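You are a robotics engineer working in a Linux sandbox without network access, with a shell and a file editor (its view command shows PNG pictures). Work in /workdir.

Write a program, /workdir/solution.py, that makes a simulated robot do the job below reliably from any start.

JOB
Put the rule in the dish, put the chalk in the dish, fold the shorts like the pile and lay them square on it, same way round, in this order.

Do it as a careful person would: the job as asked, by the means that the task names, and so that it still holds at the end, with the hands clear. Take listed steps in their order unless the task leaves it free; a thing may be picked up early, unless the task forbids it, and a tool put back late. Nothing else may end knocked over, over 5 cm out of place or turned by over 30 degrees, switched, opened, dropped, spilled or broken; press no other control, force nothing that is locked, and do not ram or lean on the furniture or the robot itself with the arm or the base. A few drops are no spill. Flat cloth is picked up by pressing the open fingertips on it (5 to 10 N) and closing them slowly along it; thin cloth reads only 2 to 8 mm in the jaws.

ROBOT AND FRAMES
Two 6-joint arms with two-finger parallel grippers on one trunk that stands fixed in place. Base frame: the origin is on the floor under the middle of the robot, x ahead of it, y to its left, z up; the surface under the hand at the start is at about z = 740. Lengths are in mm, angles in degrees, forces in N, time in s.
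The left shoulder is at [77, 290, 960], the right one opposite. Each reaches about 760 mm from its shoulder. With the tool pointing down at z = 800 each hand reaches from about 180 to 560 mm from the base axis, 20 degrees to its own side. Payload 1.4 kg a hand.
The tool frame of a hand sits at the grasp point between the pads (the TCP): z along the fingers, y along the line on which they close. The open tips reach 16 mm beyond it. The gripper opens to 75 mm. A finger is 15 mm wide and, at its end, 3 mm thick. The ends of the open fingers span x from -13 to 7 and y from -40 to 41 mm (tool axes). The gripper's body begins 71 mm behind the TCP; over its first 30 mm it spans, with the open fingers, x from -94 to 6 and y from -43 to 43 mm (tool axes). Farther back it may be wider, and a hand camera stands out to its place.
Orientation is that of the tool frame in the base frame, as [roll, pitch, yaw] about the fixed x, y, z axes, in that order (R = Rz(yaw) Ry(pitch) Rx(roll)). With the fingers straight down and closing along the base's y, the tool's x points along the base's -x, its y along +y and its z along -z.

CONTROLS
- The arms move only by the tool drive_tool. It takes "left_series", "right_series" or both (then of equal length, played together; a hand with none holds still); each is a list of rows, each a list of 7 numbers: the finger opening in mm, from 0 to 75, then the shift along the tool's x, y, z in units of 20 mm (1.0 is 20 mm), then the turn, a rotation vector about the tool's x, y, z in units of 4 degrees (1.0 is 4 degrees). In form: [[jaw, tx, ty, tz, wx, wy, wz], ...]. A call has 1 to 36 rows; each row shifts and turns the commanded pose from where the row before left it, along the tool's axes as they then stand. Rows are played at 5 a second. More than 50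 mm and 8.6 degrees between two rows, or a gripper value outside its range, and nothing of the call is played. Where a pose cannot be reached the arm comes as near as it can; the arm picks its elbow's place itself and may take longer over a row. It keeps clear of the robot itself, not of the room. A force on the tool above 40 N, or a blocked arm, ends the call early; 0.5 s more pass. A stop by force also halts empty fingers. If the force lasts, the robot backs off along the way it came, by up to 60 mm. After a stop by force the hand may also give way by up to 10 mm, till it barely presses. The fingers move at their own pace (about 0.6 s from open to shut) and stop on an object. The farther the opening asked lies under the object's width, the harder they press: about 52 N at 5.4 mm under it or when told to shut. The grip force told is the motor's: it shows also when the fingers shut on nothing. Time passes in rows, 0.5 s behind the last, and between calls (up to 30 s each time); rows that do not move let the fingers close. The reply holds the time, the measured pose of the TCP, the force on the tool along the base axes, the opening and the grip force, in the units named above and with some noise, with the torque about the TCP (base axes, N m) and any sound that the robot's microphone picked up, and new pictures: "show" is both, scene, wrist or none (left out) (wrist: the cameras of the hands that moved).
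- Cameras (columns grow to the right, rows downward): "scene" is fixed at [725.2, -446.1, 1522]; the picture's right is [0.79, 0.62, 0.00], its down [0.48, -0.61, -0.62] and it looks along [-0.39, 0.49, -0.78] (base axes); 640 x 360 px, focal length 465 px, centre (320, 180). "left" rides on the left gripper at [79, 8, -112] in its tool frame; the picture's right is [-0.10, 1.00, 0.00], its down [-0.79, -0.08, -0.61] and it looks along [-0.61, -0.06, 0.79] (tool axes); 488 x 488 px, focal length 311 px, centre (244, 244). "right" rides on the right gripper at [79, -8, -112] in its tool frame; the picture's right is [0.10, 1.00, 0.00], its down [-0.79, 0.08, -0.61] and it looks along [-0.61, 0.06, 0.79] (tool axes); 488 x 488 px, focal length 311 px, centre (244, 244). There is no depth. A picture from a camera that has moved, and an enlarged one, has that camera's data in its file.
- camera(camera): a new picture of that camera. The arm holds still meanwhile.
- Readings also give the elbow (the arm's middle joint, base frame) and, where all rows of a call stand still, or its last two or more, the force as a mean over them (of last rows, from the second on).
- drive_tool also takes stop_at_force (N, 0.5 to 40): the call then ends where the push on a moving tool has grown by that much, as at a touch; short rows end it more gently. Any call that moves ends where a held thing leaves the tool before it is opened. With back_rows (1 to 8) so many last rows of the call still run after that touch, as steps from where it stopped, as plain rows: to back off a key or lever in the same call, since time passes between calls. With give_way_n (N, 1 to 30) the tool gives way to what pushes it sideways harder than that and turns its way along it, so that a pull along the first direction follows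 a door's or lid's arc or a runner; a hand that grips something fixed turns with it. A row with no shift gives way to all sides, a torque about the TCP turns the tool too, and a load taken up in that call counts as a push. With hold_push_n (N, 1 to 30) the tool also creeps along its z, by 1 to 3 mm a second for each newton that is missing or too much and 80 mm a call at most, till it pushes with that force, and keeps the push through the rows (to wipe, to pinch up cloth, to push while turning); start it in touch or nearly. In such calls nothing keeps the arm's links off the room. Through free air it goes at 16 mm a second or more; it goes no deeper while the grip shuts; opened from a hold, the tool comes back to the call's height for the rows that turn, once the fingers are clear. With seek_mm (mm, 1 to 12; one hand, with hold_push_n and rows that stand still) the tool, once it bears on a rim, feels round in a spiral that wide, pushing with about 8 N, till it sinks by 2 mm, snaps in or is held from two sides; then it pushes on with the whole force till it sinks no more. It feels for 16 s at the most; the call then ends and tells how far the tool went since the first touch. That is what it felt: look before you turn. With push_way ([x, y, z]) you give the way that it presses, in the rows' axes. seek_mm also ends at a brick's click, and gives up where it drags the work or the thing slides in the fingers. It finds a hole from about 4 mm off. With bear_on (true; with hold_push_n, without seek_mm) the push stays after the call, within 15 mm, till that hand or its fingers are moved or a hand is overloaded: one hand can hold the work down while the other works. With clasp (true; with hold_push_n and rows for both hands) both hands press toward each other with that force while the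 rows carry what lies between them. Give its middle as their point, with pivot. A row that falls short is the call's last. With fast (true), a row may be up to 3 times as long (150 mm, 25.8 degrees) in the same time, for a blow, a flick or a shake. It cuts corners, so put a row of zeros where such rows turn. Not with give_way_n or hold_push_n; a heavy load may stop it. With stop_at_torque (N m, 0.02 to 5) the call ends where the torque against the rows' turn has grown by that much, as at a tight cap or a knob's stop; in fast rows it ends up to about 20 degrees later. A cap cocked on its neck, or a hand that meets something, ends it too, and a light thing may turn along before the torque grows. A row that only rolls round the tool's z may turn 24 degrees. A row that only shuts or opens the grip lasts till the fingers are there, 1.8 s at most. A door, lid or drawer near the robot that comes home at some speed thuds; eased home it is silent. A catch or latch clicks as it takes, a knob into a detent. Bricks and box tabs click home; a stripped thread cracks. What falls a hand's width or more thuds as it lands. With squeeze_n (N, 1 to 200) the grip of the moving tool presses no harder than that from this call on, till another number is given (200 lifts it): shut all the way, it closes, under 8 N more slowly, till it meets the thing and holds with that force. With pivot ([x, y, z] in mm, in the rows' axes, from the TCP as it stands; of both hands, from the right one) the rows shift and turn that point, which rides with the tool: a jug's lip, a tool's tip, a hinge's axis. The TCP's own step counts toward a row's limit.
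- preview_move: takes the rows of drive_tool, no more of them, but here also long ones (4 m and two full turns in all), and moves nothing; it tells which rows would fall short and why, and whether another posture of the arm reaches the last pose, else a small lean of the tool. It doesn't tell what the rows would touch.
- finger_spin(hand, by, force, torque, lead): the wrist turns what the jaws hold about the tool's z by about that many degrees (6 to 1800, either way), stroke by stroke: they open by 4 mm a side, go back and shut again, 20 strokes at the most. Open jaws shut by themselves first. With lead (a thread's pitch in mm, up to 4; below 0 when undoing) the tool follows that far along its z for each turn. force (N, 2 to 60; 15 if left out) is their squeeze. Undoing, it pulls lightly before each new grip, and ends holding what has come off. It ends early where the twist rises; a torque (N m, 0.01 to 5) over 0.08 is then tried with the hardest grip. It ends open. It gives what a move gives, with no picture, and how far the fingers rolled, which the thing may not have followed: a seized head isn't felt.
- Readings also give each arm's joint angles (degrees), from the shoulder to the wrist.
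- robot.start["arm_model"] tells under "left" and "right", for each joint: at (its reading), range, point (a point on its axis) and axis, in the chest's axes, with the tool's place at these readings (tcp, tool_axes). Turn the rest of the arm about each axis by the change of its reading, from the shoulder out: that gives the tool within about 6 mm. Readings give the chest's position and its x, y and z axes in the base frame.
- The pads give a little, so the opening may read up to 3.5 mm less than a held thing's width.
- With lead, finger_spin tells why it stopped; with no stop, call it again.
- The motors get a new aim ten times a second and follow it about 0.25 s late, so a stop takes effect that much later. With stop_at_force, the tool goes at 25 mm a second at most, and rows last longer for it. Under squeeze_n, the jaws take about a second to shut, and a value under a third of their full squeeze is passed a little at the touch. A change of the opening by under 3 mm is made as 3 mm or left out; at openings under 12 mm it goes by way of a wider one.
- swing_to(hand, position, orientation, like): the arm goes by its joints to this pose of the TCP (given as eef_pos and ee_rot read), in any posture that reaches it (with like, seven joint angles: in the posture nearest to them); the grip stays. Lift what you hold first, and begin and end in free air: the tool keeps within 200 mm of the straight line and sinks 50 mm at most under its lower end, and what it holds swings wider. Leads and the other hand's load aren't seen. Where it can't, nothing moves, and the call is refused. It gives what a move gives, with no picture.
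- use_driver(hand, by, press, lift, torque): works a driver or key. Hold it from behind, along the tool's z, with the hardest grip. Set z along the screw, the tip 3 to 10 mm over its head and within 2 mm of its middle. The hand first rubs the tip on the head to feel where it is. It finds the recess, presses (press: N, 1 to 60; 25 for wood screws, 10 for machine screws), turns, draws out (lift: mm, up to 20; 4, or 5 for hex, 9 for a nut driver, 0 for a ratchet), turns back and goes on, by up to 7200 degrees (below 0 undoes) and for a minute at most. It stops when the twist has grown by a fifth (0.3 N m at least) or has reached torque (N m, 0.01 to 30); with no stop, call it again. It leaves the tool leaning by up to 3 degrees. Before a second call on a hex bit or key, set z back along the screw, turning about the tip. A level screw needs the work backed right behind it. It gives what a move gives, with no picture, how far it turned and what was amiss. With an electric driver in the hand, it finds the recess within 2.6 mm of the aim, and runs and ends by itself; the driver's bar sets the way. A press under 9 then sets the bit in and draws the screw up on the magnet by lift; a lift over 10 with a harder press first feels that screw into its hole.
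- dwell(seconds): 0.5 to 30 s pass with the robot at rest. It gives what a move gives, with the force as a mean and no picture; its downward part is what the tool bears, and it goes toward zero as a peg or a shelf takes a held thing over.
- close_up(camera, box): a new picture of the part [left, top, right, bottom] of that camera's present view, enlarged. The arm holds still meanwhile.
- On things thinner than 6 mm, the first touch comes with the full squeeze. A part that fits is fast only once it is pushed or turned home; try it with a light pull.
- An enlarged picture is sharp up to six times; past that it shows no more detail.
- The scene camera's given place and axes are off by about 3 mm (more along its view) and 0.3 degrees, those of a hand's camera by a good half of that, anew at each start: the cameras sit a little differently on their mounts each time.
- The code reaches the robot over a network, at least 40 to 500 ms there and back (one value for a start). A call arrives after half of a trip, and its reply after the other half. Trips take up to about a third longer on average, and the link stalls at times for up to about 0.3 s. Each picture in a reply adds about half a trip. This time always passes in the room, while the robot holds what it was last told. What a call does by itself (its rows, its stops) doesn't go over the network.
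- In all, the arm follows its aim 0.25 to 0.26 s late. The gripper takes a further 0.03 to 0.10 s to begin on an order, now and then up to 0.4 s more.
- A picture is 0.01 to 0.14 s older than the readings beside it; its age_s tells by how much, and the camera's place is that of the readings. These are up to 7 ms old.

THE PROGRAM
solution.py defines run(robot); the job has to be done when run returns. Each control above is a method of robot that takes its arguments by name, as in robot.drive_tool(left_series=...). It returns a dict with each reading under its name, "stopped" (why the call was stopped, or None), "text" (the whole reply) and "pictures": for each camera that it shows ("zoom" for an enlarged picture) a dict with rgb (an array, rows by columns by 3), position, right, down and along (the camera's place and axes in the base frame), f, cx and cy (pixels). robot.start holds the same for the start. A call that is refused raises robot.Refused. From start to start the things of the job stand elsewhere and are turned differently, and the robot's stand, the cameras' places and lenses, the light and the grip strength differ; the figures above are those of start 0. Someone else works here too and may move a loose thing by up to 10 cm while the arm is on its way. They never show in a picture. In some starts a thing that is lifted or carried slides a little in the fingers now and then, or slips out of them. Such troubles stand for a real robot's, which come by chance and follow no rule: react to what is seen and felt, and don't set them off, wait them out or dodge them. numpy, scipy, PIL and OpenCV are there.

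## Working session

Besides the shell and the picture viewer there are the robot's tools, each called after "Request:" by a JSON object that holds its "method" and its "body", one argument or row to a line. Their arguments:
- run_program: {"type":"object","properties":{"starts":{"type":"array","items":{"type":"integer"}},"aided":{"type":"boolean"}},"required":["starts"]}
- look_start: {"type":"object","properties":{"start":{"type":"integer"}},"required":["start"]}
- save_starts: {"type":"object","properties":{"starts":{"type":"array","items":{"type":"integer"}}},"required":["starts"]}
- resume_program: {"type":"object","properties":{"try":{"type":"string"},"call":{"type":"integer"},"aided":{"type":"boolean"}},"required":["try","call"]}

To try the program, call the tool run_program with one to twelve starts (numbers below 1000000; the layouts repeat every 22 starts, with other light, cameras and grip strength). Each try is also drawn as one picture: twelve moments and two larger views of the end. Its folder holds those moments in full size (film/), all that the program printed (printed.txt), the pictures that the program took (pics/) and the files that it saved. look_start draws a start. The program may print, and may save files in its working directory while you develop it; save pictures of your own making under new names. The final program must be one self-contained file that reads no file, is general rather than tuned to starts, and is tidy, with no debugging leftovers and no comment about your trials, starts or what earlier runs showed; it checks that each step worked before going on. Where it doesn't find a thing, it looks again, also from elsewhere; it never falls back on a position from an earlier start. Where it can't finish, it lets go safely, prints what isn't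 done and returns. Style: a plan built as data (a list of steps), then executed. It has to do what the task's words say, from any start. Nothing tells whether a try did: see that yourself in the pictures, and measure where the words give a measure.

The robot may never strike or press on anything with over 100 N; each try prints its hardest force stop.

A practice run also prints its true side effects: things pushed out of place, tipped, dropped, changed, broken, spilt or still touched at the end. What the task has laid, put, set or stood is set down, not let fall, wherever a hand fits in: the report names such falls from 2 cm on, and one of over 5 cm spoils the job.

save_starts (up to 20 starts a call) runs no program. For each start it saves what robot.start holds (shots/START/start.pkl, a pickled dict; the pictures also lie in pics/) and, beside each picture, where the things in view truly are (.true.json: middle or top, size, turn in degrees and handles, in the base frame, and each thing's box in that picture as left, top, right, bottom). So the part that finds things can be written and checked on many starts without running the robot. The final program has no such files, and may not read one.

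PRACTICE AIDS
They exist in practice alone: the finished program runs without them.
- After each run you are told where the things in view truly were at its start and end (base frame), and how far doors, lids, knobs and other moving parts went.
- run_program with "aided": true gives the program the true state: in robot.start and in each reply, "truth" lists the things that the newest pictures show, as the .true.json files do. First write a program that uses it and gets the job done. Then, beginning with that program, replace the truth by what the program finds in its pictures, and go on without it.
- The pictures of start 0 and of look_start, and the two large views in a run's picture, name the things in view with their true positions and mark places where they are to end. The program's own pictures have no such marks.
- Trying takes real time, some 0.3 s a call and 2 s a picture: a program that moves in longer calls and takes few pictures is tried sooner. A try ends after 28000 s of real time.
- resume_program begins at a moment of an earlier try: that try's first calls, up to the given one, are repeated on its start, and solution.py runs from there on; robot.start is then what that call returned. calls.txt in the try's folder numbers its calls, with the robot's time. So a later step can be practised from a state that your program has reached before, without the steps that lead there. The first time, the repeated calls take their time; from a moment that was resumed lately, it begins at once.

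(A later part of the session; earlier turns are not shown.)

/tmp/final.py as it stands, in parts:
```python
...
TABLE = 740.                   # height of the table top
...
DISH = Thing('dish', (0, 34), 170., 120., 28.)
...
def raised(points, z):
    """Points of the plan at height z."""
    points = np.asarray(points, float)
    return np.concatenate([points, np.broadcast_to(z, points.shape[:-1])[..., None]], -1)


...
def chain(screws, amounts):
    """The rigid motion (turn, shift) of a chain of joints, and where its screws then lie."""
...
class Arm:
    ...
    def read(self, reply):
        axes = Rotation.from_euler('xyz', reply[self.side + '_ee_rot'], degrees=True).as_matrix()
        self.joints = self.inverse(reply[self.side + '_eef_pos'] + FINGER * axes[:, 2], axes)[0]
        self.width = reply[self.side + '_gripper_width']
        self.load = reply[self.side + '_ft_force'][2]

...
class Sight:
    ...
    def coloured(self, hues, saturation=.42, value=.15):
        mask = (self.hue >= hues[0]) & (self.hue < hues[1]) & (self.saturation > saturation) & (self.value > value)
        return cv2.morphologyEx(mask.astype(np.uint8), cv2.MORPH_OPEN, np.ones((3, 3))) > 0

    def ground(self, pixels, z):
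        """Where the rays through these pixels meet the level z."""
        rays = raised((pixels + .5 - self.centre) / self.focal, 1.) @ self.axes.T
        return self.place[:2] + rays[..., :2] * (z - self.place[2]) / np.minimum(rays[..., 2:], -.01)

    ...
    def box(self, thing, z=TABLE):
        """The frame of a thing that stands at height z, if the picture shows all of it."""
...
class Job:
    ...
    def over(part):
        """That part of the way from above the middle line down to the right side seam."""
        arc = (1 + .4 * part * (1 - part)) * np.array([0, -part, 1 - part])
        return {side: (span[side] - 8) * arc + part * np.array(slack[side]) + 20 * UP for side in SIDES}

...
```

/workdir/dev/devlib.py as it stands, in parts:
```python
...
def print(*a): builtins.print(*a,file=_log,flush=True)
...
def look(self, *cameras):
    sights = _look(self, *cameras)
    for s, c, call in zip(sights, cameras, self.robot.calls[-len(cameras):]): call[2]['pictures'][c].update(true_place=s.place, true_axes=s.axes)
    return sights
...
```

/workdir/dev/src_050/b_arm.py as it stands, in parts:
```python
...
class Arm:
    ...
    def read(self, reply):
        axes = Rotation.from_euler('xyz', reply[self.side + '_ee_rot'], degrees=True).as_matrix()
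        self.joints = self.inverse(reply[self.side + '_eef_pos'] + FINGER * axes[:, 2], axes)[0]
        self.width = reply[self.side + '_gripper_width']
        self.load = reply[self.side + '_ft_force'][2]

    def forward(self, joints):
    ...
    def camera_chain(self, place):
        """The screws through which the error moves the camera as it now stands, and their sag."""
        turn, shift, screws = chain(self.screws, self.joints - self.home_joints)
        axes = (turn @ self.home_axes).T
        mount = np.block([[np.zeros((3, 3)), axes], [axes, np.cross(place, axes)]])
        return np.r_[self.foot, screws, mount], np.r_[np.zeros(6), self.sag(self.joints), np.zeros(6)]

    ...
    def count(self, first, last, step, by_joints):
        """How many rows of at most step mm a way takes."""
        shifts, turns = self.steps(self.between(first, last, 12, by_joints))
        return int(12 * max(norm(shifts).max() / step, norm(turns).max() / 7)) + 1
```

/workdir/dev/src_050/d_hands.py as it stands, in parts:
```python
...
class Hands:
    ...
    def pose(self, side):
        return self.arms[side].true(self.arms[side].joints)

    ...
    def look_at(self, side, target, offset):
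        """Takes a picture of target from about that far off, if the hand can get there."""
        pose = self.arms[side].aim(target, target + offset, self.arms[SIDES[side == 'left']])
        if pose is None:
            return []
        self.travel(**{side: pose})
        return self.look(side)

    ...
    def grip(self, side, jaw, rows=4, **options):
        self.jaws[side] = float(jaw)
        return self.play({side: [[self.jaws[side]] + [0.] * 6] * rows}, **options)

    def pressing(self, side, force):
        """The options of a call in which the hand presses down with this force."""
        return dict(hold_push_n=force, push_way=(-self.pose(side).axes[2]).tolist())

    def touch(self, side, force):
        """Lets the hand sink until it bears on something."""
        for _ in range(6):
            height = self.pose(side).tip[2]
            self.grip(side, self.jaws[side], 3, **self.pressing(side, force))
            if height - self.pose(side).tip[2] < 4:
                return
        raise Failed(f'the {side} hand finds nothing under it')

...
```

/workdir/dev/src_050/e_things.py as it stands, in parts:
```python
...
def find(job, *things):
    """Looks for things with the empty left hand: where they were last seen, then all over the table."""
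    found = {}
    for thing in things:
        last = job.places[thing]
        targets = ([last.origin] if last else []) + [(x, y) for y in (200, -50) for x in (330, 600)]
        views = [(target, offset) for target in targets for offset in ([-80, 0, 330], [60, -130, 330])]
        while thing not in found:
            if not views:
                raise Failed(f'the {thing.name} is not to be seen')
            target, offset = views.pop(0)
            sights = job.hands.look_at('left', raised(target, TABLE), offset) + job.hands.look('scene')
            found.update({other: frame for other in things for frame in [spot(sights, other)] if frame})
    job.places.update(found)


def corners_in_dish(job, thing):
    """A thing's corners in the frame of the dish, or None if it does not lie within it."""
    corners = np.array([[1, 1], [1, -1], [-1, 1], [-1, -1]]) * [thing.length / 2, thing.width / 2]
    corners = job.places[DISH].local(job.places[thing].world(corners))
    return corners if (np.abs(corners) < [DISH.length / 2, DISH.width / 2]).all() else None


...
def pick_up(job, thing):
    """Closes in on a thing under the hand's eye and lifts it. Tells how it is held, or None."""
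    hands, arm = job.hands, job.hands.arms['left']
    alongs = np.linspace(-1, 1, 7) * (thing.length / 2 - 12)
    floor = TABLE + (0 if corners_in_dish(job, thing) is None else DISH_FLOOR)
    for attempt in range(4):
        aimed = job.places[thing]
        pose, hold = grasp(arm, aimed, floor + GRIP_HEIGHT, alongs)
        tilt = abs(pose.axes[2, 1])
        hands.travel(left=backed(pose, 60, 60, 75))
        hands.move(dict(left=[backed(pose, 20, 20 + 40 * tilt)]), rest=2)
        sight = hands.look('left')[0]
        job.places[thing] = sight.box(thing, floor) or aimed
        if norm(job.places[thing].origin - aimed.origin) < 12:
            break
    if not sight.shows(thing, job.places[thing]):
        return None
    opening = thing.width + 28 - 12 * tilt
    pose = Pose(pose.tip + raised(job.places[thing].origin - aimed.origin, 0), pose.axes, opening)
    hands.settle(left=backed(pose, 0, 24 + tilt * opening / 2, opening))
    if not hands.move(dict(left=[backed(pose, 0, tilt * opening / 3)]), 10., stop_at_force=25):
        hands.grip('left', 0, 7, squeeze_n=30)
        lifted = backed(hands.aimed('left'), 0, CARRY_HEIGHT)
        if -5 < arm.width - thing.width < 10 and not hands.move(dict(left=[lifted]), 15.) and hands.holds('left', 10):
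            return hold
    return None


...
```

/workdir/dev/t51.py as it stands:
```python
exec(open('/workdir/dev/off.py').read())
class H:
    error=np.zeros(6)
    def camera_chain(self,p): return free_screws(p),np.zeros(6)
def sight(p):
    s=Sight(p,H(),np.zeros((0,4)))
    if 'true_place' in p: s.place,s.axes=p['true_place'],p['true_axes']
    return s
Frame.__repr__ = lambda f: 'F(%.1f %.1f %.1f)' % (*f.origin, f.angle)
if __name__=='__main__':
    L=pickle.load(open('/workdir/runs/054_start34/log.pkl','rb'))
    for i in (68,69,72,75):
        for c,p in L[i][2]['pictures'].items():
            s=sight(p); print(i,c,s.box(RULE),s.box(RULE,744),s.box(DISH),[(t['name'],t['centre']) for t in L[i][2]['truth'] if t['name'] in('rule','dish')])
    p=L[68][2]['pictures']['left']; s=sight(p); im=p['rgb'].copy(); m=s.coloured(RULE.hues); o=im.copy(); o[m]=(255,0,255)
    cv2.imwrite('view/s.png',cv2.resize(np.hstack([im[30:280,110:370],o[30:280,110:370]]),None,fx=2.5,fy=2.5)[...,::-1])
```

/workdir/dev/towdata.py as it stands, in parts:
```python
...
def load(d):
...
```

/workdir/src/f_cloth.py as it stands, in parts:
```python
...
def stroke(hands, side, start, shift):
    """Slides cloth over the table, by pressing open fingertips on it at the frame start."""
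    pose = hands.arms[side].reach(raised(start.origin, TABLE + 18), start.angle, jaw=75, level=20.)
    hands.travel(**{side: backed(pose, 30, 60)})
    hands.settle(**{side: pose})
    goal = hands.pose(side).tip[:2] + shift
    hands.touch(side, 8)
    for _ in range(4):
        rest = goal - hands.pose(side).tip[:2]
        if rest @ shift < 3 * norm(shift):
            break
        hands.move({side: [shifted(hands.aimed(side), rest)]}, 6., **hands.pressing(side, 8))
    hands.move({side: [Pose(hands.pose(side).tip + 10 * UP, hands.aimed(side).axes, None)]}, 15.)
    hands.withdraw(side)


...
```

View /workdir/view/s.png

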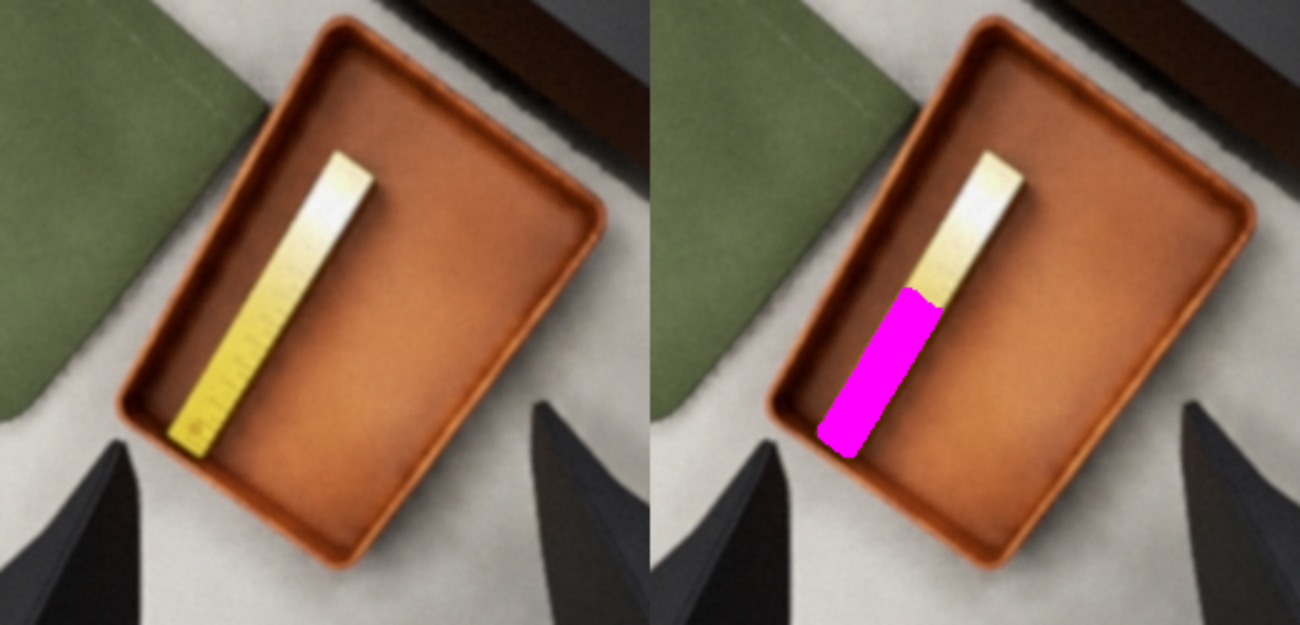

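```bash
cd /workdir && cat > dev/t52.py <<'EOF'
exec(open('/workdir/dev/t51.py').read().split("if __name__")[0])
L=pickle.load(open('/workdir/runs/054_start34/log.pkl','rb'))
for i in (51,68,109):
    p=L[i][2]['pictures']['left']; s=sight(p); thing=DISH; z=TABLE
    mask = cv2.morphologyEx(s.coloured(thing.hues).astype(np.uint8), cv2.MORPH_CLOSE, np.ones((5, 5)))
    parts = sorted(cv2.findContours(mask, cv2.RETR_EXTERNAL, cv2.CHAIN_APPROX_SIMPLE)[0], key=cv2.contourArea, reverse=True)[:3]
    print(i,s.place,s.box(DISH),[(t['name'],t['centre'],t['size']) for t in L[i][2]['truth'] if t['name'] in('dish')])
    for contour in parts:
        hull = cv2.convexHull(contour)[:, 0]
        low, high = (s.ground(hull, level).astype(np.float32) for level in (z, z + thing.height))
        area, shared = cv2.intersectConvexConvex(low, high)
        if area>0: print('  ',cv2.contourArea(contour),cv2.minAreaRect(shared),shared[:,0].min(0),shared[:,0].max(0))
EOF
python3 dev/t52.py
```

```text
51 [ 206.2  137.  1076. ] F(243.8 94.0 0.1) [('dish', [257.0, 96.0, 754.0], [120.0, 170.0, 28.0])]
   22520.0 ((243.755859375, 93.98726654052734), (170.670654296875, 125.29086303710938), 0.14389938116073608) [158.4  31.2] [329.  156.7]
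   2758.5 ((132.1074676513672, 97.56770324707031), (124.53086853027344, 11.403422355651855), 89.51861572265625) [126.2  35.3] [138.1 159.8]
68 [ 210.1  131.  1072. ] F(244.0 94.9 0.3) [('dish', [257.0, 96.0, 754.0], [120.0, 170.0, 28.0])]
   23449.0 ((243.96353149414062, 94.88249969482422), (171.22361755371094, 125.36588287353516), 0.28812921047210693) [158.4  32. ] [329.4 157.7]
   2124.5 ((131.52488708496094, 96.47367095947266), (133.5102081298828, 9.909497261047363), 89.86201477050781) [126.4  29.7] [136.6 163.2]
109 [ 217.1  153.5 1073.4] F(248.5 118.9 0.5) [('dish', [261.0, 119.0, 754.0], [120.0, 170.0, 28.0])]
   23673.0 ((248.51229858398438, 118.890625), (170.6618194580078, 122.55101013183594), 0.47188085317611694) [163.   57.1] [333.9 180.4]
   1614.5 ((131.76016235351562, 111.81715393066406), (119.28695678710938, 9.361124992370605), 89.9086685180664) [127.   52.2] [136.5 171.5]
```

```bash
cd /workdir && cp -r src dev/src_054 && python3 - <<'EOF'
import re
def sub(f,a,b,n=1):
    s=open(f).read(); assert s.count(a)>=1,(f,a); open(f,'w').write(s.replace(a,b))
sub('src/d_hands.py','''        for _ in range(6):
            height = self.pose(side).tip[2]
            self.grip(side, self.jaws[side], 3, **self.pressing(side, force))''','''        for _ in range(9):
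            height = self.pose(side).tip[2]
            self.grip(side, self.jaws[side], 3 if force > 5 else 9, **self.pressing(side, force))''')
sub('src/d_hands.py','"""Lets the hand sink until it bears on something."""','"""Lets the hand sink until it bears on something. The lighter the push, the slower it sinks."""')
sub('src/e_things.py','''    """Looks for things with the empty left hand: where they were last seen, then all over the table."""''','''    """Looks for things with the empty left hand where they were last seen, then with the scene camera too all over."""''')
sub('src/e_things.py','''        targets = ([last.origin] if last else []) + [(x, y) for y in (200, -50) for x in (330, 600)]
        views = [(target, offset) for target in targets for offset in ([-80, 0, 330], [60, -130, 330])]
''','''        targets = [(last.origin, [])] if last else []
        targets += [((x, y), ['scene']) for y in (200, -50) for x in (330, 600)]
        views = list(product(targets, ([-80, 0, 330], [60, -130, 330])))
''')
sub('src/e_things.py','''            target, offset = views.pop(0)
            sights = job.hands.look_at('left', raised(target, TABLE), offset) + job.hands.look('scene')
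''','''            (target, cameras), offset = views.pop(0)
            sights = job.hands.look_at('left', raised(target, TABLE), offset) + job.hands.look(*cameras)
''')
sub('src/e_things.py','''    return corners if (np.abs(corners) < [DISH.length / 2, DISH.width / 2]).all() else None''','''    return corners if (np.abs(corners) < [DISH.length / 2 + 5, DISH.width / 2 + 3]).all() else None''')
sub('src/e_things.py','    for attempt in range(4):','    for _ in range(4):')
sub('src/b_arm.py',"        self.load = reply[self.side + '_ft_force'][2]\n",'')
sub('src/b_arm.py','''        turn, shift, screws = chain(self.screws, self.joints - self.home_joints)
        axes = (turn''','''        turn, _, screws = chain(self.screws, self.joints - self.home_joints)
        axes = (turn''')
EOF
grep -n "load" src/*.py dev/devlib.py | head; python3 dev/last.py 2>&1 | head -5; cat dev/t41.py; cat dev/score.py; cat dev/mk.sh; cat dev/last.py
```

```text
dev/devlib.py:41:def _load(d):
dev/devlib.py:42:    if d[0] == 'dict': return {_load(k): _load(v) for k, v in d[1]}
dev/devlib.py:43:    if d[0] == 'list': return [_load(v) for v in d[1]]
dev/devlib.py:45:    if d[0] == 'pile': return Pile(*[_load(v) for v in d[1]][:3])
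dev/devlib.py:46:    if d[0] == 'grip': return Grip(*[_load(v) for v in d[1]])
dev/devlib.py:48:        o = object.__new__(globals()[d[1]]); vars(o).update(_load(d[2])); return o
dev/devlib.py:60:    f = sorted(files)[-1]; n, d, truth = pickle.load(open(f, 'rb')); job = _load(d)
Traceback (most recent call last):
  File "/workdir/dev/last.py", line 2, in <module>
    T=[]; w=int(sys.argv[1])
                ~~~~~~~~^^^
IndexError: list index out of range
exec(open('/workdir/dev/off.py').read())
import glob,re
R=[]
for d in sorted(sum([glob.glob('/workdir/runs/%s_start*'%a) for a in sys.argv[1:]],[])):
    txt=open(d+'/my.txt').read(); m=re.search(r'LAID corners (\[\[.*?\]\]) own (\[\[.*?\]\]) z (\[.*?\]) top (\S+)',txt)
    s2=re.search(r'S2 result F\((.*?)\) corners (\[\[.*?\]\]) own (\[\[.*?\]\])',txt)
    h=re.findall(r'track \d+ \S+ \S+ \S+ -> F\((.*?)\) .* truth (\[\[.*?\]\])\n(?:locate_halved|make_way)',txt)
    if not (m and s2 and h): continue
    h=h[-1]; f=np.array(h[0].split(),float); f=Frame(f[:2],f[2]); H=np.array(eval(h[1])); O2=np.array(eval(s2[3])); P=np.r_[eval(m[1]),eval(m[2])]
    a=int(re.search(r'checkpoint make_way call (\d+)',txt)[1]); L=pickle.load(open(d+'/log.pkl','rb'))
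    k=[i for i in range(a,a+30) if L[i][1].get('squeeze_n')]; first=next(i for i in range(a,a+30) if 'hold_push_n' in L[i][1])
    b,e=(np.array([f.local(L[i][2]['true_tips'][s][0]) for s in SIDES]) for i in (first-1,k[-1])); D=e-b
    rot=(e[0,0]-e[1,0])/(e[0,1]-e[1,1]); rot0=(b[0,0]-b[1,0])/(b[0,1]-b[1,1])
    loss=O2[1,1]-(H[1,1]-H[4,1]); lossL=O2[0,1]-(H[0,1]-H[4,1])
    R.append([*D[0],*D[1],(rot-rot0)*260,rot0*260,H[1,1]-H[4,1],loss,lossL,np.ptp(P[:,1])]); print(d[-12:].ljust(13),np.round(R[-1]).astype(int))
R=np.array(R); print(R.mean(0),R.std(0))
for name,y in (('loss',R[:,7]),('lossL',R[:,8]),('width',R[:,9])):
    X=np.c_[np.ones(len(R)),R[:,1],R[:,4],R[:,5],R[:,6]+308]; c=np.linalg.lstsq(X,y,rcond=None)[0]; r=y-X@c; print(name,c.round(2).tolist(),'se',(np.sqrt(np.diag(np.linalg.inv(X.T@X)))*r.std()).round(2).tolist(),'sd',y.std().round(1),r.std().round(1))
import sys,glob,re,numpy as np
R=[]
for d in sorted(sum([glob.glob('/workdir/runs/%s_start*'%a) for a in sys.argv[1:]],[]),key=lambda d:(d.split('/')[-1][:3],int(d.split('start')[-1]))):
    txt=open(d+'/my.txt').read(); m=re.search(r'LAID corners (\[\[.*?\]\]) own (\[\[.*?\]\]) z (\[.*?\]) top (\S+) \| seen (.*) pile est (.*)',txt); n=d.split('/')[-1].replace('_start',':')
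    err=re.findall(r'Failed: .*|\w+Error.*',txt)
    if not m: print(n,'NOT LAID',err); continue
    C,O,Z=(np.array(eval(m[i])) for i in (1,2,3)); P=np.r_[C,O]; lo,hi=P.min(0),P.max(0)
    e=np.array([hi[0],-278-lo[0],hi[1],-317-lo[1]]); size=e[::2]+e[1::2]; sp=C[np.argmax(C@[-1,1])]
    ang=(np.degrees(np.arctan2(*(O[4]-sp)[::-1]))+np.degrees(np.arctan2(*(O[4]-O[2])[::-1]))-90)/2
    s1=re.search(r'S1 result hem \[ *(\S+) +(\S+) *\] waist \[ *(\S+) +(\S+) *\]',txt); s2=re.search(r'S2 result .* own (\[\[.*?\]\])',txt)
    margin=min(15-e.max(),25+e.min(),25-abs(size).max())
    print('%-7s out waist %3d crease %3d spine %3d hem %3d | size %3d %3d ang %4.1f margin %3d | under %3d top %d neck %s | S1 %s S2hem %s | %s'%(n,*e,*size,ang,margin,np.hypot(*(O[0]-O[1])),float(m[4]),O[4],s1 and [round(float(x)) for x in s1.groups()],s2 and eval(s2[1])[1],m[6].replace('  ',' ')),*err)
    R.append([*e,*size,ang,margin])
print('mean',np.mean(R,0).round(1),'sd',np.std(R,0).round(1))
#!/bin/bash
cd /workdir; rm -f /tmp/variant_*; cat src/*.py dev/devlib.py "$@" > solution.py; python3 -m py_compile solution.py; date
import sys,pickle,glob,numpy as np,cv2
T=[]; w=int(sys.argv[1])
for d in sum([sorted(glob.glob('/workdir/runs/%s_start*'%r)) for r in sys.argv[2:]],[]):
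    L=pickle.load(open(d+'/log.pkl','rb')); i=[i for i in range(len(L)) if L[i][2].get('pictures')][-1]
    im=list(L[i][2]['pictures'].values())[0]['rgb']; im=cv2.resize(im,(w,int(w*im.shape[0]/im.shape[1])),interpolation=cv2.INTER_AREA)
    cv2.putText(im,d.split('/')[-1].replace('_start',':'),(3,14),0,.5,(255,255,0),1); T.append(im)
cols=min(1600//w,len(T)); T+=[T[0]*0]*(-len(T)%cols)
cv2.imwrite('/workdir/view/s.png',np.vstack([np.hstack(T[k:k+cols]) for k in range(0,len(T),cols)])[...,::-1])
```

```bash
cd /workdir && python3 dev/score.py 049 050 054; python3 dev/last.py 400 054
```

```text
049:0   out waist   0 crease   7 spine  -4 hem  -4 | size   7  -8 ang  0.6 margin   8 | under  33 top 813 neck [-5 -7] | S1 [11, 8, -17, 0] S2hem [-83, -304] | [ 0.1 -0.2] 0.1 276
049:2   out waist   6 crease   1 spine  13 hem -12 | size   7   1 ang  4.4 margin   2 | under  35 top 799 neck [-11   2] | S1 [19, -14, -6, -1] S2hem [-82, -292] | [3.9 3.3] 0.1 273
049:5   out waist   8 crease  -7 spine  -3 hem   1 | size   1  -2 ang -1.9 margin   7 | under  42 top 811 neck [  8 -12] | S1 [11, 29, -15, 8] S2hem [-73, -313] | [ 3.5 -5.4] -0.7 273
049:7   out waist  14 crease  -7 spine  -2 hem   9 | size   7   7 ang -3.6 margin   1 | under  47 top 810 neck [ 14 -19] | S1 [12, 21, -5, 22] S2hem [-69, -318] | [4.4 2.6] 0.1 276
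049:9   out waist   6 crease  -5 spine  -4 hem -16 | size   1 -20 ang  2.3 margin   5 | under  14 top 803 neck [ -3 -11] | S1 [15, -2, -7, -5] S2hem [-72, -296] | [-2.6 -5.1] -0.2 275
049:12  out waist  10 crease   4 spine  32 hem -43 | size  14 -11 ang  6.2 margin -18 | under  43 top 804 neck [-16  13] | S1 [21, -17, -15, -20] S2hem [-70, -274] | [-5.  0.4] 0.8 271
049:15  out waist   1 crease  -1 spine   2 hem  -8 | size   0  -6 ang -1.1 margin  13 | under  28 top 804 neck [  0 -10] | S1 [13, 18, -17, 2] S2hem [-79, -304] | [0.8 1.4] 0.1 276
049:17  out waist   6 crease  16 spine -12 hem  -9 | size  22 -21 ang -3.7 margin  -1 | under  19 top 809 neck [  6 -32] | S1 [17, 4, -17, -12] S2hem [-76, -289] | [-4.8 -4.6] -0.7 274
049:19  out waist   4 crease   5 spine   0 hem -11 | size   9 -11 ang  0.8 margin  10 | under  21 top 803 neck [-1 -6] | S1 [12, 9, -14, -16] S2hem [-77, -295] | [ 8.4 -0.6] -0.6 276
049:20  out waist   6 crease -11 spine  -3 hem   0 | size  -5  -3 ang -1.6 margin   9 | under  30 top 807 neck [  6 -14] | S1 [14, 14, -10, 10] S2hem [-67, -310] | [-3.7 -2.7] -0.7 275
049:21  out waist  15 crease  14 spine  -5 hem   0 | size  29  -5 ang -4.2 margin  -4 | under  24 top 810 neck [ 15 -23] | S1 [18, 5, -10, 2] S2hem [-80, -306] | [7.6 3.2] -0.2 277
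049:40  out waist   2 crease  -8 spine  -2 hem -13 | size  -6 -15 ang  0.9 margin  10 | under  28 top 804 neck [-1 -2] | S1 [18, 20, -12, 15] S2hem [-73, -302] | [-0.7 -1.6] -0.4 275
050:0   out waist   7 crease -11 spine -11 hem   5 | size  -4  -6 ang  0.5 margin   8 | under  41 top 809 neck [  6 -11] | S1 [9, 15, -16, 7] S2hem [-85, -313] | [ 1.4 -0.2] 0.2 277 pile F(518.6 -612.2 4.0)
050:2   out waist  12 crease -12 spine  -4 hem  -3 | size   0  -7 ang  1.0 margin   3 | under  28 top 807 neck [ 2 -9] | S1 [16, 11, -14, 2] S2hem [-73, -299] | [3.1 2.3] 0.1 273 pile F(592.6 -579.7 7.0)
050:5   out waist   5 crease   3 spine   2 hem  -1 | size   8   1 ang -3.6 margin  10 | under  34 top 813 neck [  5 -17] | S1 [1, 24, -19, 7] S2hem [-73, -313] | [ 4.2 -5.7] -0.7 273 pile F(610.6 -635.7 8.0)
050:7   out waist   3 crease   0 spine  -4 hem  -3 | size   3  -7 ang -2.6 margin  12 | under  34 top 810 neck [  3 -13] | S1 [12, 12, 0, 23] S2hem [-56, -309] | [4.3 3. ] 0.1 276 pile F(587.5 -657.4 3.0)
050:9   out waist   8 crease  -1 spine   3 hem -13 | size   7 -10 ang  7.3 margin   7 | under  22 top 811 neck [-15   3] | S1 [24, 0, -4, 3] S2hem [-81, -308] | [ 0.5 -5.7] -0.7 275 pile F(618.7 -567.8 6.0)
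050:12  out waist   4 crease  -4 spine  19 hem -22 | size   0  -3 ang  7.8 margin  -4 | under  96 top 807 neck [-22   9] | S1 [3, 33, -10, -17] S2hem [-77, -305] | [-4.1 2.6] 0.8 270 pile F(606.2 -710.2 -18.0) Failed: the shorts do not lie square on the pile
050:15  out waist  -3 crease   7 spine  11 hem -10 | size   4   1 ang -2.5 margin   4 | under  42 top 804 neck [-3 -2] | S1 [7, 24, -6, 18] S2hem [-81, -311] | [0.5 1.2] 0.1 276 pile F(566.2 -635.1 1.0)
050:17  out waist   1 crease  -5 spine  -5 hem -15 | size  -4 -20 ang -1.1 margin   5 | under 103 top 809 neck [  1 -14] | S1 [6, 63, -5, -8] S2hem [-66, -297] | [-3.5 -4.4] -0.7 274 pile F(500.1 -653.0 -3.0)
050:19  out waist   6 crease   4 spine  -5 hem -10 | size  10 -15 ang  5.4 margin   9 | under  19 top 803 neck [-11 -13] | S1 [20, -18, -14, -12] S2hem [-81, -288] | [ 7.8 -0.9] -0.6 277 pile F(525.4 -639.7 2.0)
050:20  out waist   4 crease   9 spine   9 hem   3 | size  13  12 ang -2.5 margin   6 | under  22 top 804 neck [ 4 -5] | S1 [16, 15, -6, 15] S2hem [-54, -311] | [-5. -4.1] -0.7 276 pile F(542.4 -633.7 2.0)
050:21  out waist   8 crease  17 spine  20 hem -10 | size  25  10 ang -4.7 margin  -5 | under  17 top 804 neck [ 8 -6] | S1 [24, 6, -6, 6] S2hem [-84, -311] | [5.5 2.2] -0.2 277 pile F(584.7 -617.0 5.0)
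050:40  out waist  13 crease -14 spine  -8 hem -13 | size  -1 -21 ang  2.5 margin   2 | under  36 top 805 neck [ 4 -8] | S1 [13, 20, -14, 16] S2hem [-71, -295] | [-1.2 -1.6] -0.4 275 pile F(646.3 -457.6 -7.0)
054:2   out waist   0 crease  -4 spine  -1 hem -14 | size  -4 -15 ang  0.8 margin  10 | under  24 top 808 neck [-6 -3] | S1 [16, 10, -6, 7] S2hem [-65, -307] | [4. 3.9] 0.2 274 pile F(592.6 -579.7 7.0)
054:8   out waist  -3 crease  17 spine  15 hem  -4 | size  14  11 ang  6.1 margin  -2 | under  50 top 803 neck [-26  10] | S1 [13, 43, -10, 26] S2hem [-77, -311] | [-2. -2.5] -0.1 276 pile F(592.2 -588.1 1.0)
054:9   out waist  -1 crease   2 spine  -2 hem  -7 | size   1  -9 ang  2.5 margin  13 | under  26 top 811 neck [-9 -2] | S1 [24, 9, -3, 12] S2hem [-74, -306] | [-2.1 -4.5] -0.2 274 pile F(618.7 -567.8 6.0)
054:12  out waist  -9 crease  -1 spine  19 hem -24 | size -10  -5 ang  7.5 margin  -4 | under  60 top 826 neck [-30  17] | S1 [10, 54, -1, -4] S2hem [-68, -308] | [-5.7 2.9] 0.9 269 pile F(606.2 -710.2 -18.0)
054:17  out waist  -6 crease   6 spine  15 hem -15 | size   0   0 ang  5.0 margin   0 | under  18 top 799 neck [-22   9] | S1 [18, -16, -7, -4] S2hem [-69, -295] | [-4.8 -4.2] -0.7 274 pile F(501.1 -653.0 -3.0)
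054:19  out waist  -7 crease   4 spine   6 hem -10 | size  -3  -4 ang  4.8 margin   9 | under  23 top 816 neck [-21  -1] | S1 [15, 9, -6, -6] S2hem [-83, -306] | [ 7.5 -0.8] -0.6 277 pile F(525.4 -639.7 2.0)
054:20  out waist  -8 crease  -3 spine  -7 hem  -1 | size -11  -8 ang  0.1 margin  14 | under  43 top 810 neck [-11 -10] | S1 [10, 31, -9, 26] S2hem [-70, -312] | [-5. -3.7] -0.7 276 pile F(542.4 -634.7 2.0)
054:21  out waist  -2 crease   8 spine   0 hem -10 | size   6 -10 ang  2.4 margin   7 | under  22 top 809 neck [-9 -1] | S1 [22, 4, -10, -1] S2hem [-87, -309] | [6.9 1.9] -0.3 278 pile F(584.7 -617.0 5.0)
054:34  out waist  -8 crease   2 spine  23 hem -20 | size  -6   3 ang  6.6 margin  -8 | under  19 top 810 neck [-33  20] | S1 [13, 11, -11, -1] S2hem [-72, -304] | [-9.6 -6.3] 0.1 276 pile F(607.2 -709.2 -18.0)
054:39  out waist   0 crease  12 spine  -8 hem -10 | size  12 -18 ang -2.5 margin   3 | under  20 top 802 neck [  0 -29] | S1 [24, -6, -13, -24] S2hem [-75, -283] | [-1.2 -0.4] -0.3 274 pile F(500.1 -653.0 -3.0)
054:40  out waist   3 crease   5 spine  -7 hem -28 | size   8 -35 ang  1.6 margin -10 | under  37 top 805 neck [-4 -7] | S1 [12, 18, -11, 11] S2hem [-81, -293] | [-0.7 -1.4] -0.4 275 pile F(646.3 -457.6 -7.0)
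054:43  out waist  -7 crease   4 spine   9 hem  -7 | size  -3   2 ang  3.6 margin   6 | under  24 top 802 neck [-19   9] | S1 [25, 6, -5, 13] S2hem [-77, -318] | [8.4 2. ] -0.2 277 pile F(584.7 -617.0 5.0) Failed: the shorts do not lie square on the pile
mean [ 2.7  1.5  2.8 -9.7  4.2 -6.9  1.2  3.8] sd [ 6.3  8.1 10.6  9.7  9.1  9.9  3.7  7.1]Traceback (most recent call last):
  File "/workdir/dev/last.py", line 8, in <module>
    cv2.imwrite('/workdir/view/s.png',np.vstack([np.hstack(T[k:k+cols]) for k in range(0,len(T),cols)])[...,::-1])
                                                 ~~~~~~~~~^^^^^^^^^^^^^
    return _nx.concatenate(arrs, 1, dtype=dtype, casting=casting)
           ~~~~~~~~~~~~~~~^^^^^^^^^^^^^^^^^^^^^^^^^^^^^^^^^^^^^^^
ValueError: all the input array dimensions except for the concatenation axis must match exactly, but along dimension 0, the array at index 0 has size 225 and the array at index 1 has size 400
```

View /workdir/view/s.png

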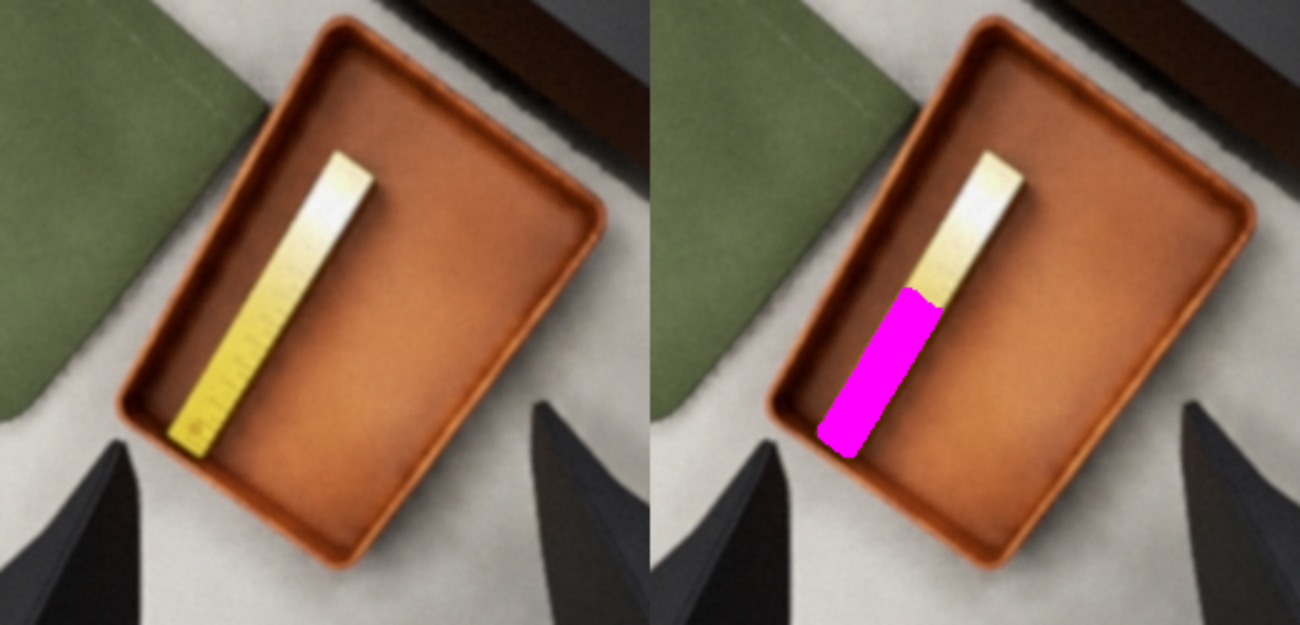

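```bash
cd /workdir && cat > dev/last.py <<'EOF'
import sys,pickle,glob,numpy as np,cv2
T=[]; w=int(sys.argv[1])
for d in sum([sorted(glob.glob('/workdir/runs/%s_start*'%r)) for r in sys.argv[2:]],[]):
    L=pickle.load(open(d+'/log.pkl','rb')); i=[i for i in range(len(L)) if 'right' in L[i][2].get('pictures',{})][-1]
    im=L[i][2]['pictures']['right']['rgb']; im=cv2.resize(im,(w,int(w*im.shape[0]/im.shape[1])),interpolation=cv2.INTER_AREA)
    cv2.putText(im,d.split('/')[-1].replace('_start',':'),(3,14),0,.5,(255,255,0),1); T.append(im)
cols=min(1600//w,len(T)); T+=[T[0]*0]*(-len(T)%cols)
cv2.imwrite('/workdir/view/s.png',np.vstack([np.hstack(T[k:k+cols]) for k in range(0,len(T),cols)])[...,::-1])
EOF
python3 dev/last.py 400 054
```

```text
(no output)
```

View /workdir/view/s.png

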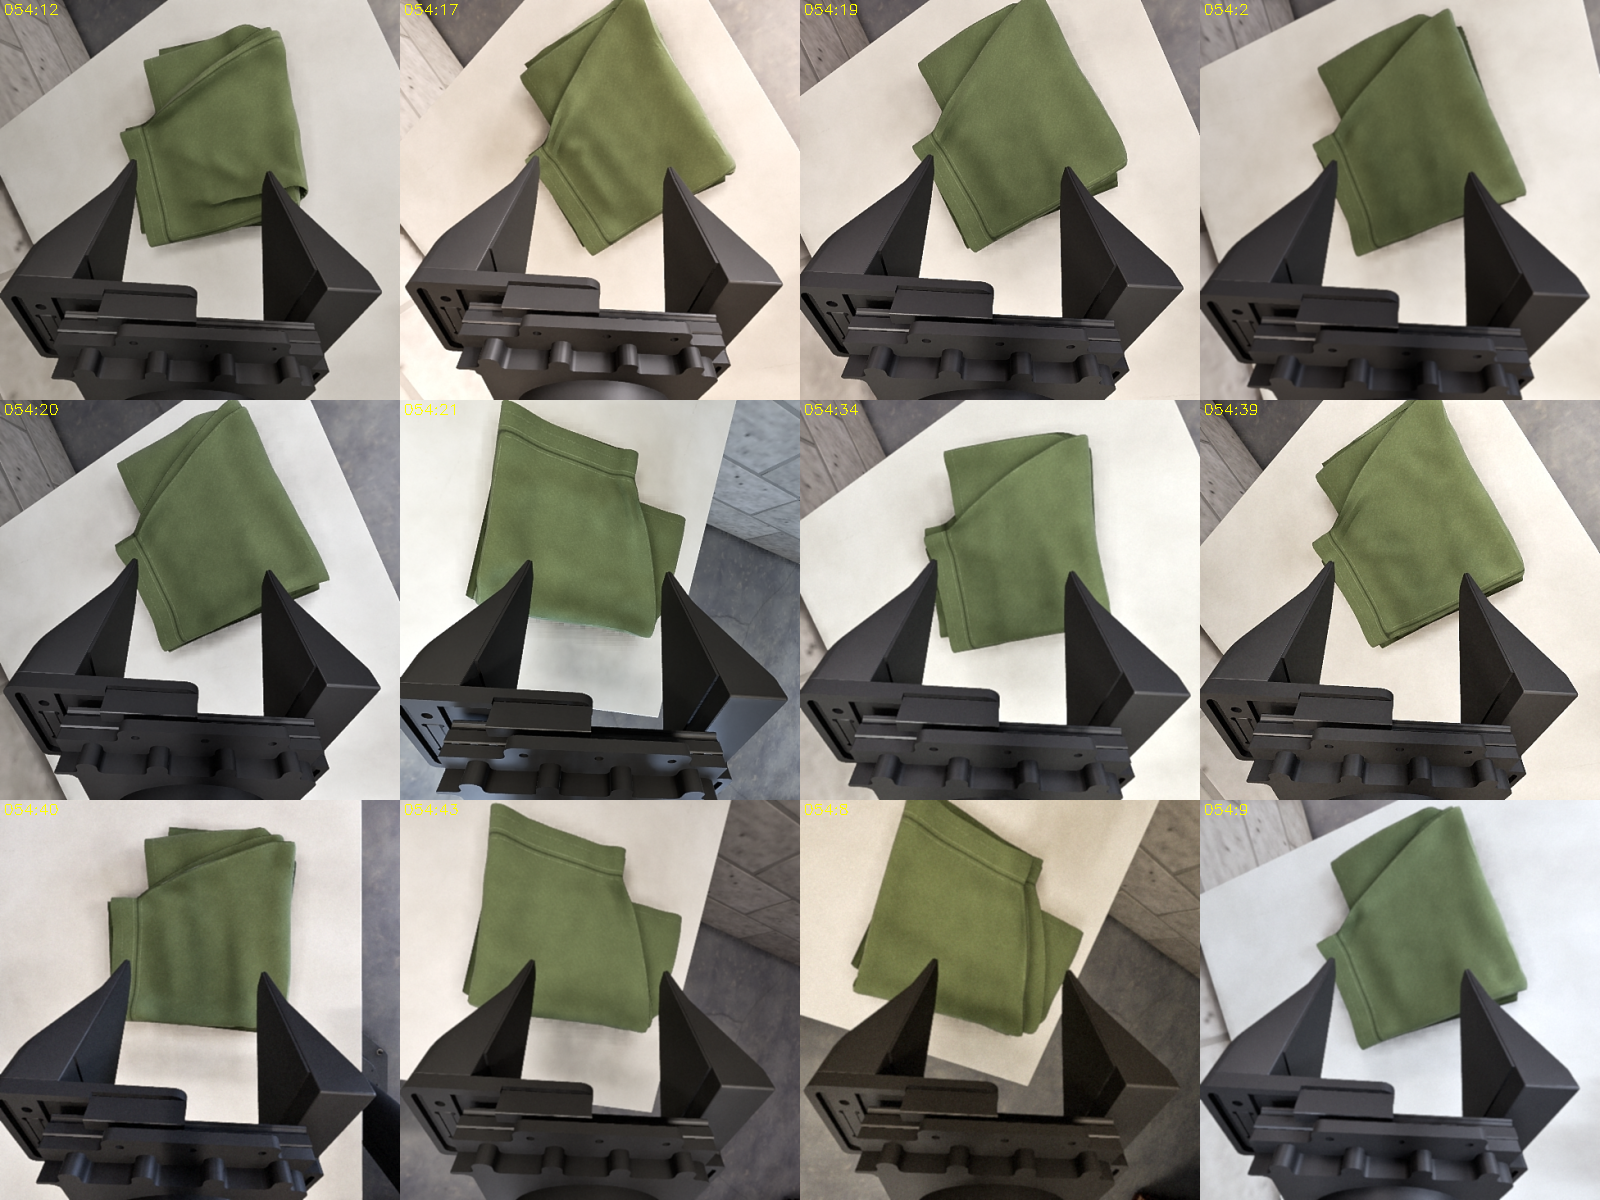

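```bash
cd /workdir && python3 dev/t41.py 049 050 054; grep -n "" runs/054_start40/my.txt | sed -n '8,32p' | cut -c1-220
```

```text
s/049_start0  [  10  -16    5    1    7    6 -309    5   13  309]
/049_start12  [  15  -19    2   -1   18    5 -285   11    9  306]
/049_start15  [   7  -18    5    2    3    4 -311    7   -3  311]
/049_start17  [  16  -18    7    3   13    4 -298    9    0  296]
/049_start19  [   8  -16    5    1    5    8 -297    2  -19  306]
s/049_start2  [  16  -18    4    0   17    4 -304   12    8  318]
/049_start20  [   6  -16    5    2    2    5 -315    5    0  314]
/049_start21  [   7  -18    2    0    7    5 -303   -3  -11  312]
/049_start40  [  10  -11    7    2    5    4 -311    9   -9  302]
s/049_start5  [   6  -13    4    0    2    5 -313    0   -8  315]
s/049_start7  [  10  -18    6    1    6    4 -314   -4   -1  324]
s/049_start9  [  16  -16    9    1    9    3 -311   15    6  297]
s/050_start0  [   7  -16    2    1    8    5 -314    1   18  311]
/050_start12  [  21  -18    3    1   24    5 -300   -5   15  314]
/050_start15  [   7  -19    3    1    5    3 -318    7    1  318]
/050_start17  [  19  -19    5    2   20    3 -306    9    3  297]
/050_start19  [  13  -15    4    1   12    6 -293    5    7  302]
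s/050_start2  [   5  -16    4    1    1    7 -307    8   -2  310]
/050_start20  [   7  -18    5    3    3    6 -315    4  -10  329]
/050_start21  [  10  -18    4    0    9    7 -310   -1  -17  327]
/050_start40  [  11  -12    4    2    8    3 -310   15    5  296]
s/050_start5  [  10  -15    2    0   12    6 -310   -3   -8  318]
s/050_start7  [   7  -17    3    1    5    4 -313    4   -5  310]
s/050_start9  [  12  -17    7    2    6    4 -316    8    4  307]
/054_start12  [  13  -19    0    0   18    4 -315    7    1  312]
/054_start17  [  13  -18    2    2   15    3 -305   10   12  317]
/054_start19  [  16  -15    4    0   16    4 -305   -1    2  313]
s/054_start2  [   7  -15    5    1    4    5 -314    7   -2  302]
/054_start20  [   6  -18    8    2   -2    6 -320    8   11  309]
/054_start21  [  11  -19    3    1   11    3 -303   -6  -10  307]
/054_start34  [  14  -18    5    4   12    4 -311    7    2  320]
/054_start39  [  15  -17    5    2   14    3 -288    5    0  299]
/054_start40  [   9  -12    6    2    5    3 -311   18   22  282]
/054_start43  [  11  -18    4    0    9    5 -316   -2   -4  319]
s/054_start8  [   8  -16    9    2    0    8 -313    2    1  328]
s/054_start9  [   6  -15    9    0   -3    6 -319   13    1  308]
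[  10.7  -16.5    4.6    1.2    8.5    4.7 -308.4    5.2    0.9  310.1] [4.1 2.  2.1 1.  6.3 1.4 8.2 5.9 9.1 9.9]
loss [27.91, 0.79, -0.22, -1.65, 0.08] se [7.71, 0.46, 0.21, 0.72, 0.14] sd 5.9 5.2
lossL [17.54, 0.92, 0.5, -1.22, -0.18] se [12.36, 0.74, 0.33, 1.15, 0.22] sd 9.1 8.3
width [254.28, -2.21, 0.34, 3.47, -0.57] se [10.14, 0.61, 0.27, 0.94, 0.18] sd 9.9 6.8
8:   track 103 F(463.1 -107.3 -5.4) -> F(461.3 -107.5 -5.7) sd [3.1 1.3 0.7] z 744.0 truth [[-185, 318], [-178, -317], [300, -193], [295, 201], [299, 6]]
9:   track 103 F(463.1 -107.3 -5.4) -> F(463.8 -106.5 -5.1) sd [2.3 2.4 0.7] z 744.0 truth [[-184, 318], [-183, -316], [296, -197], [295, 197], [296, 2]]
10:   need stroke 103 left F(440.3 -29.8 -5.4) [-74.5   7. ] ()
11:   track 123 F(463.1 -107.3 -5.4) -> F(403.3 -98.3 0.4) sd [0.7 0.6 0.2] z 743.2 truth [[-156, 334], [-166, -327], [295, -192], [300, 173], [292, -4]]
12:   track 123 F(403.3 -98.3 0.4) -> F(393.7 -101.5 -6.2) sd [2.5 1.  0.5] z 743.9 truth [[-184, 318], [-118, -339], [324, -152], [287, 211], [299, 34]]
13:   track 123 F(403.3 -98.3 0.4) -> F(398.6 -106.2 -2.5) sd [2.  2.3 0.7] z 743.9 truth [[-168, 334], [-146, -326], [308, -169], [295, 196], [296, 19]]
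14:make_room F(403.3 -98.3 0.4) None
15:== checkpoint make_room call 126 clock 257.6 real 233
16:   track 128 F(393.7 -101.5 -6.2) -> F(393.8 -102.0 -6.2) sd [1.5 0.8 0.3] z 743.9 truth [[-184, 319], [-119, -339], [323, -152], [287, 211], [299, 34]]
17:   track 138 F(398.6 -106.2 -2.5) -> F(392.4 -97.3 -3.2) sd [3.5 3.2 0.9] z 743.9 truth [[-144, 318], [-144, -326], [309, -173], [301, 199], [300, 17]]
18:   track 150 F(445.0 -28.0 -5.0) -> F(425.3 -31.2 -4.4) sd [1.7 1.8 0.4] z 743.7 truth [[-138, -120], [-179, -316], [297, -192], [297, -92], [295, 8]]
19:S1 result hem [11.7 17.9] waist [-10.9  11.2] z [759. 741. 744. 759.] top 768.0
20:fold_lengthwise F(425.3 -31.2 -4.4) None
21:== checkpoint fold_lengthwise call 162 clock 331.8 real 591
22:   track 172 F(425.3 -31.2 -4.4) -> F(439.2 -40.5 -7.0) sd [0.7 0.4 0.2] z 744.8 truth [[-171, -299], [-182, -317], [295, -199], [284, -188], [296, -5]]
23:locate_halved F(439.2 -40.5 -7.0) None
24:== checkpoint locate_halved call 173 clock 357.2 real 611
25:   track 189 F(643.0 -465.6 -9.5) -> F(641.5 -464.4 -8.7) sd [0.7 0.5 0.2] z 760.3 truth [[-426, 85], [-437, 66], [37, 198], [25, 209], [32, 392]]
26:measure_pile F(439.2 -40.5 -7.0) (F(645.4 -459.0 -7.4), np.float64(275.49506462264526), np.float64(771.2659626434865))
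27:== checkpoint measure_pile call 190 clock 380.0 real 635
28:   need stroke 190 left F(550.9 -114.7 -7.0) [ 19.6 158.7] ()
29:   track 210 F(453.9 78.5 9.0) -> F(470.0 89.1 5.9) sd [0.8 0.4 0.2] z 742.0 truth [[-174, -293], [-186, -312], [293, -197], [281, -183], [289, -1]]
30:make_way F(470.0 89.1 5.9) (F(645.4 -459.0 -7.4), np.float64(275.49506462264526), np.float64(771.2659626434865))
31:== checkpoint make_way call 211 clock 430.1 real 794
32:S2 result F(744.0 91.0 6.1) corners [[-269, -257], [-81, -293], [0, 0], [-278, -4]] own [[-122, -270], [-81, -293], [0, -196], [-9, -187]] top 780.0
```

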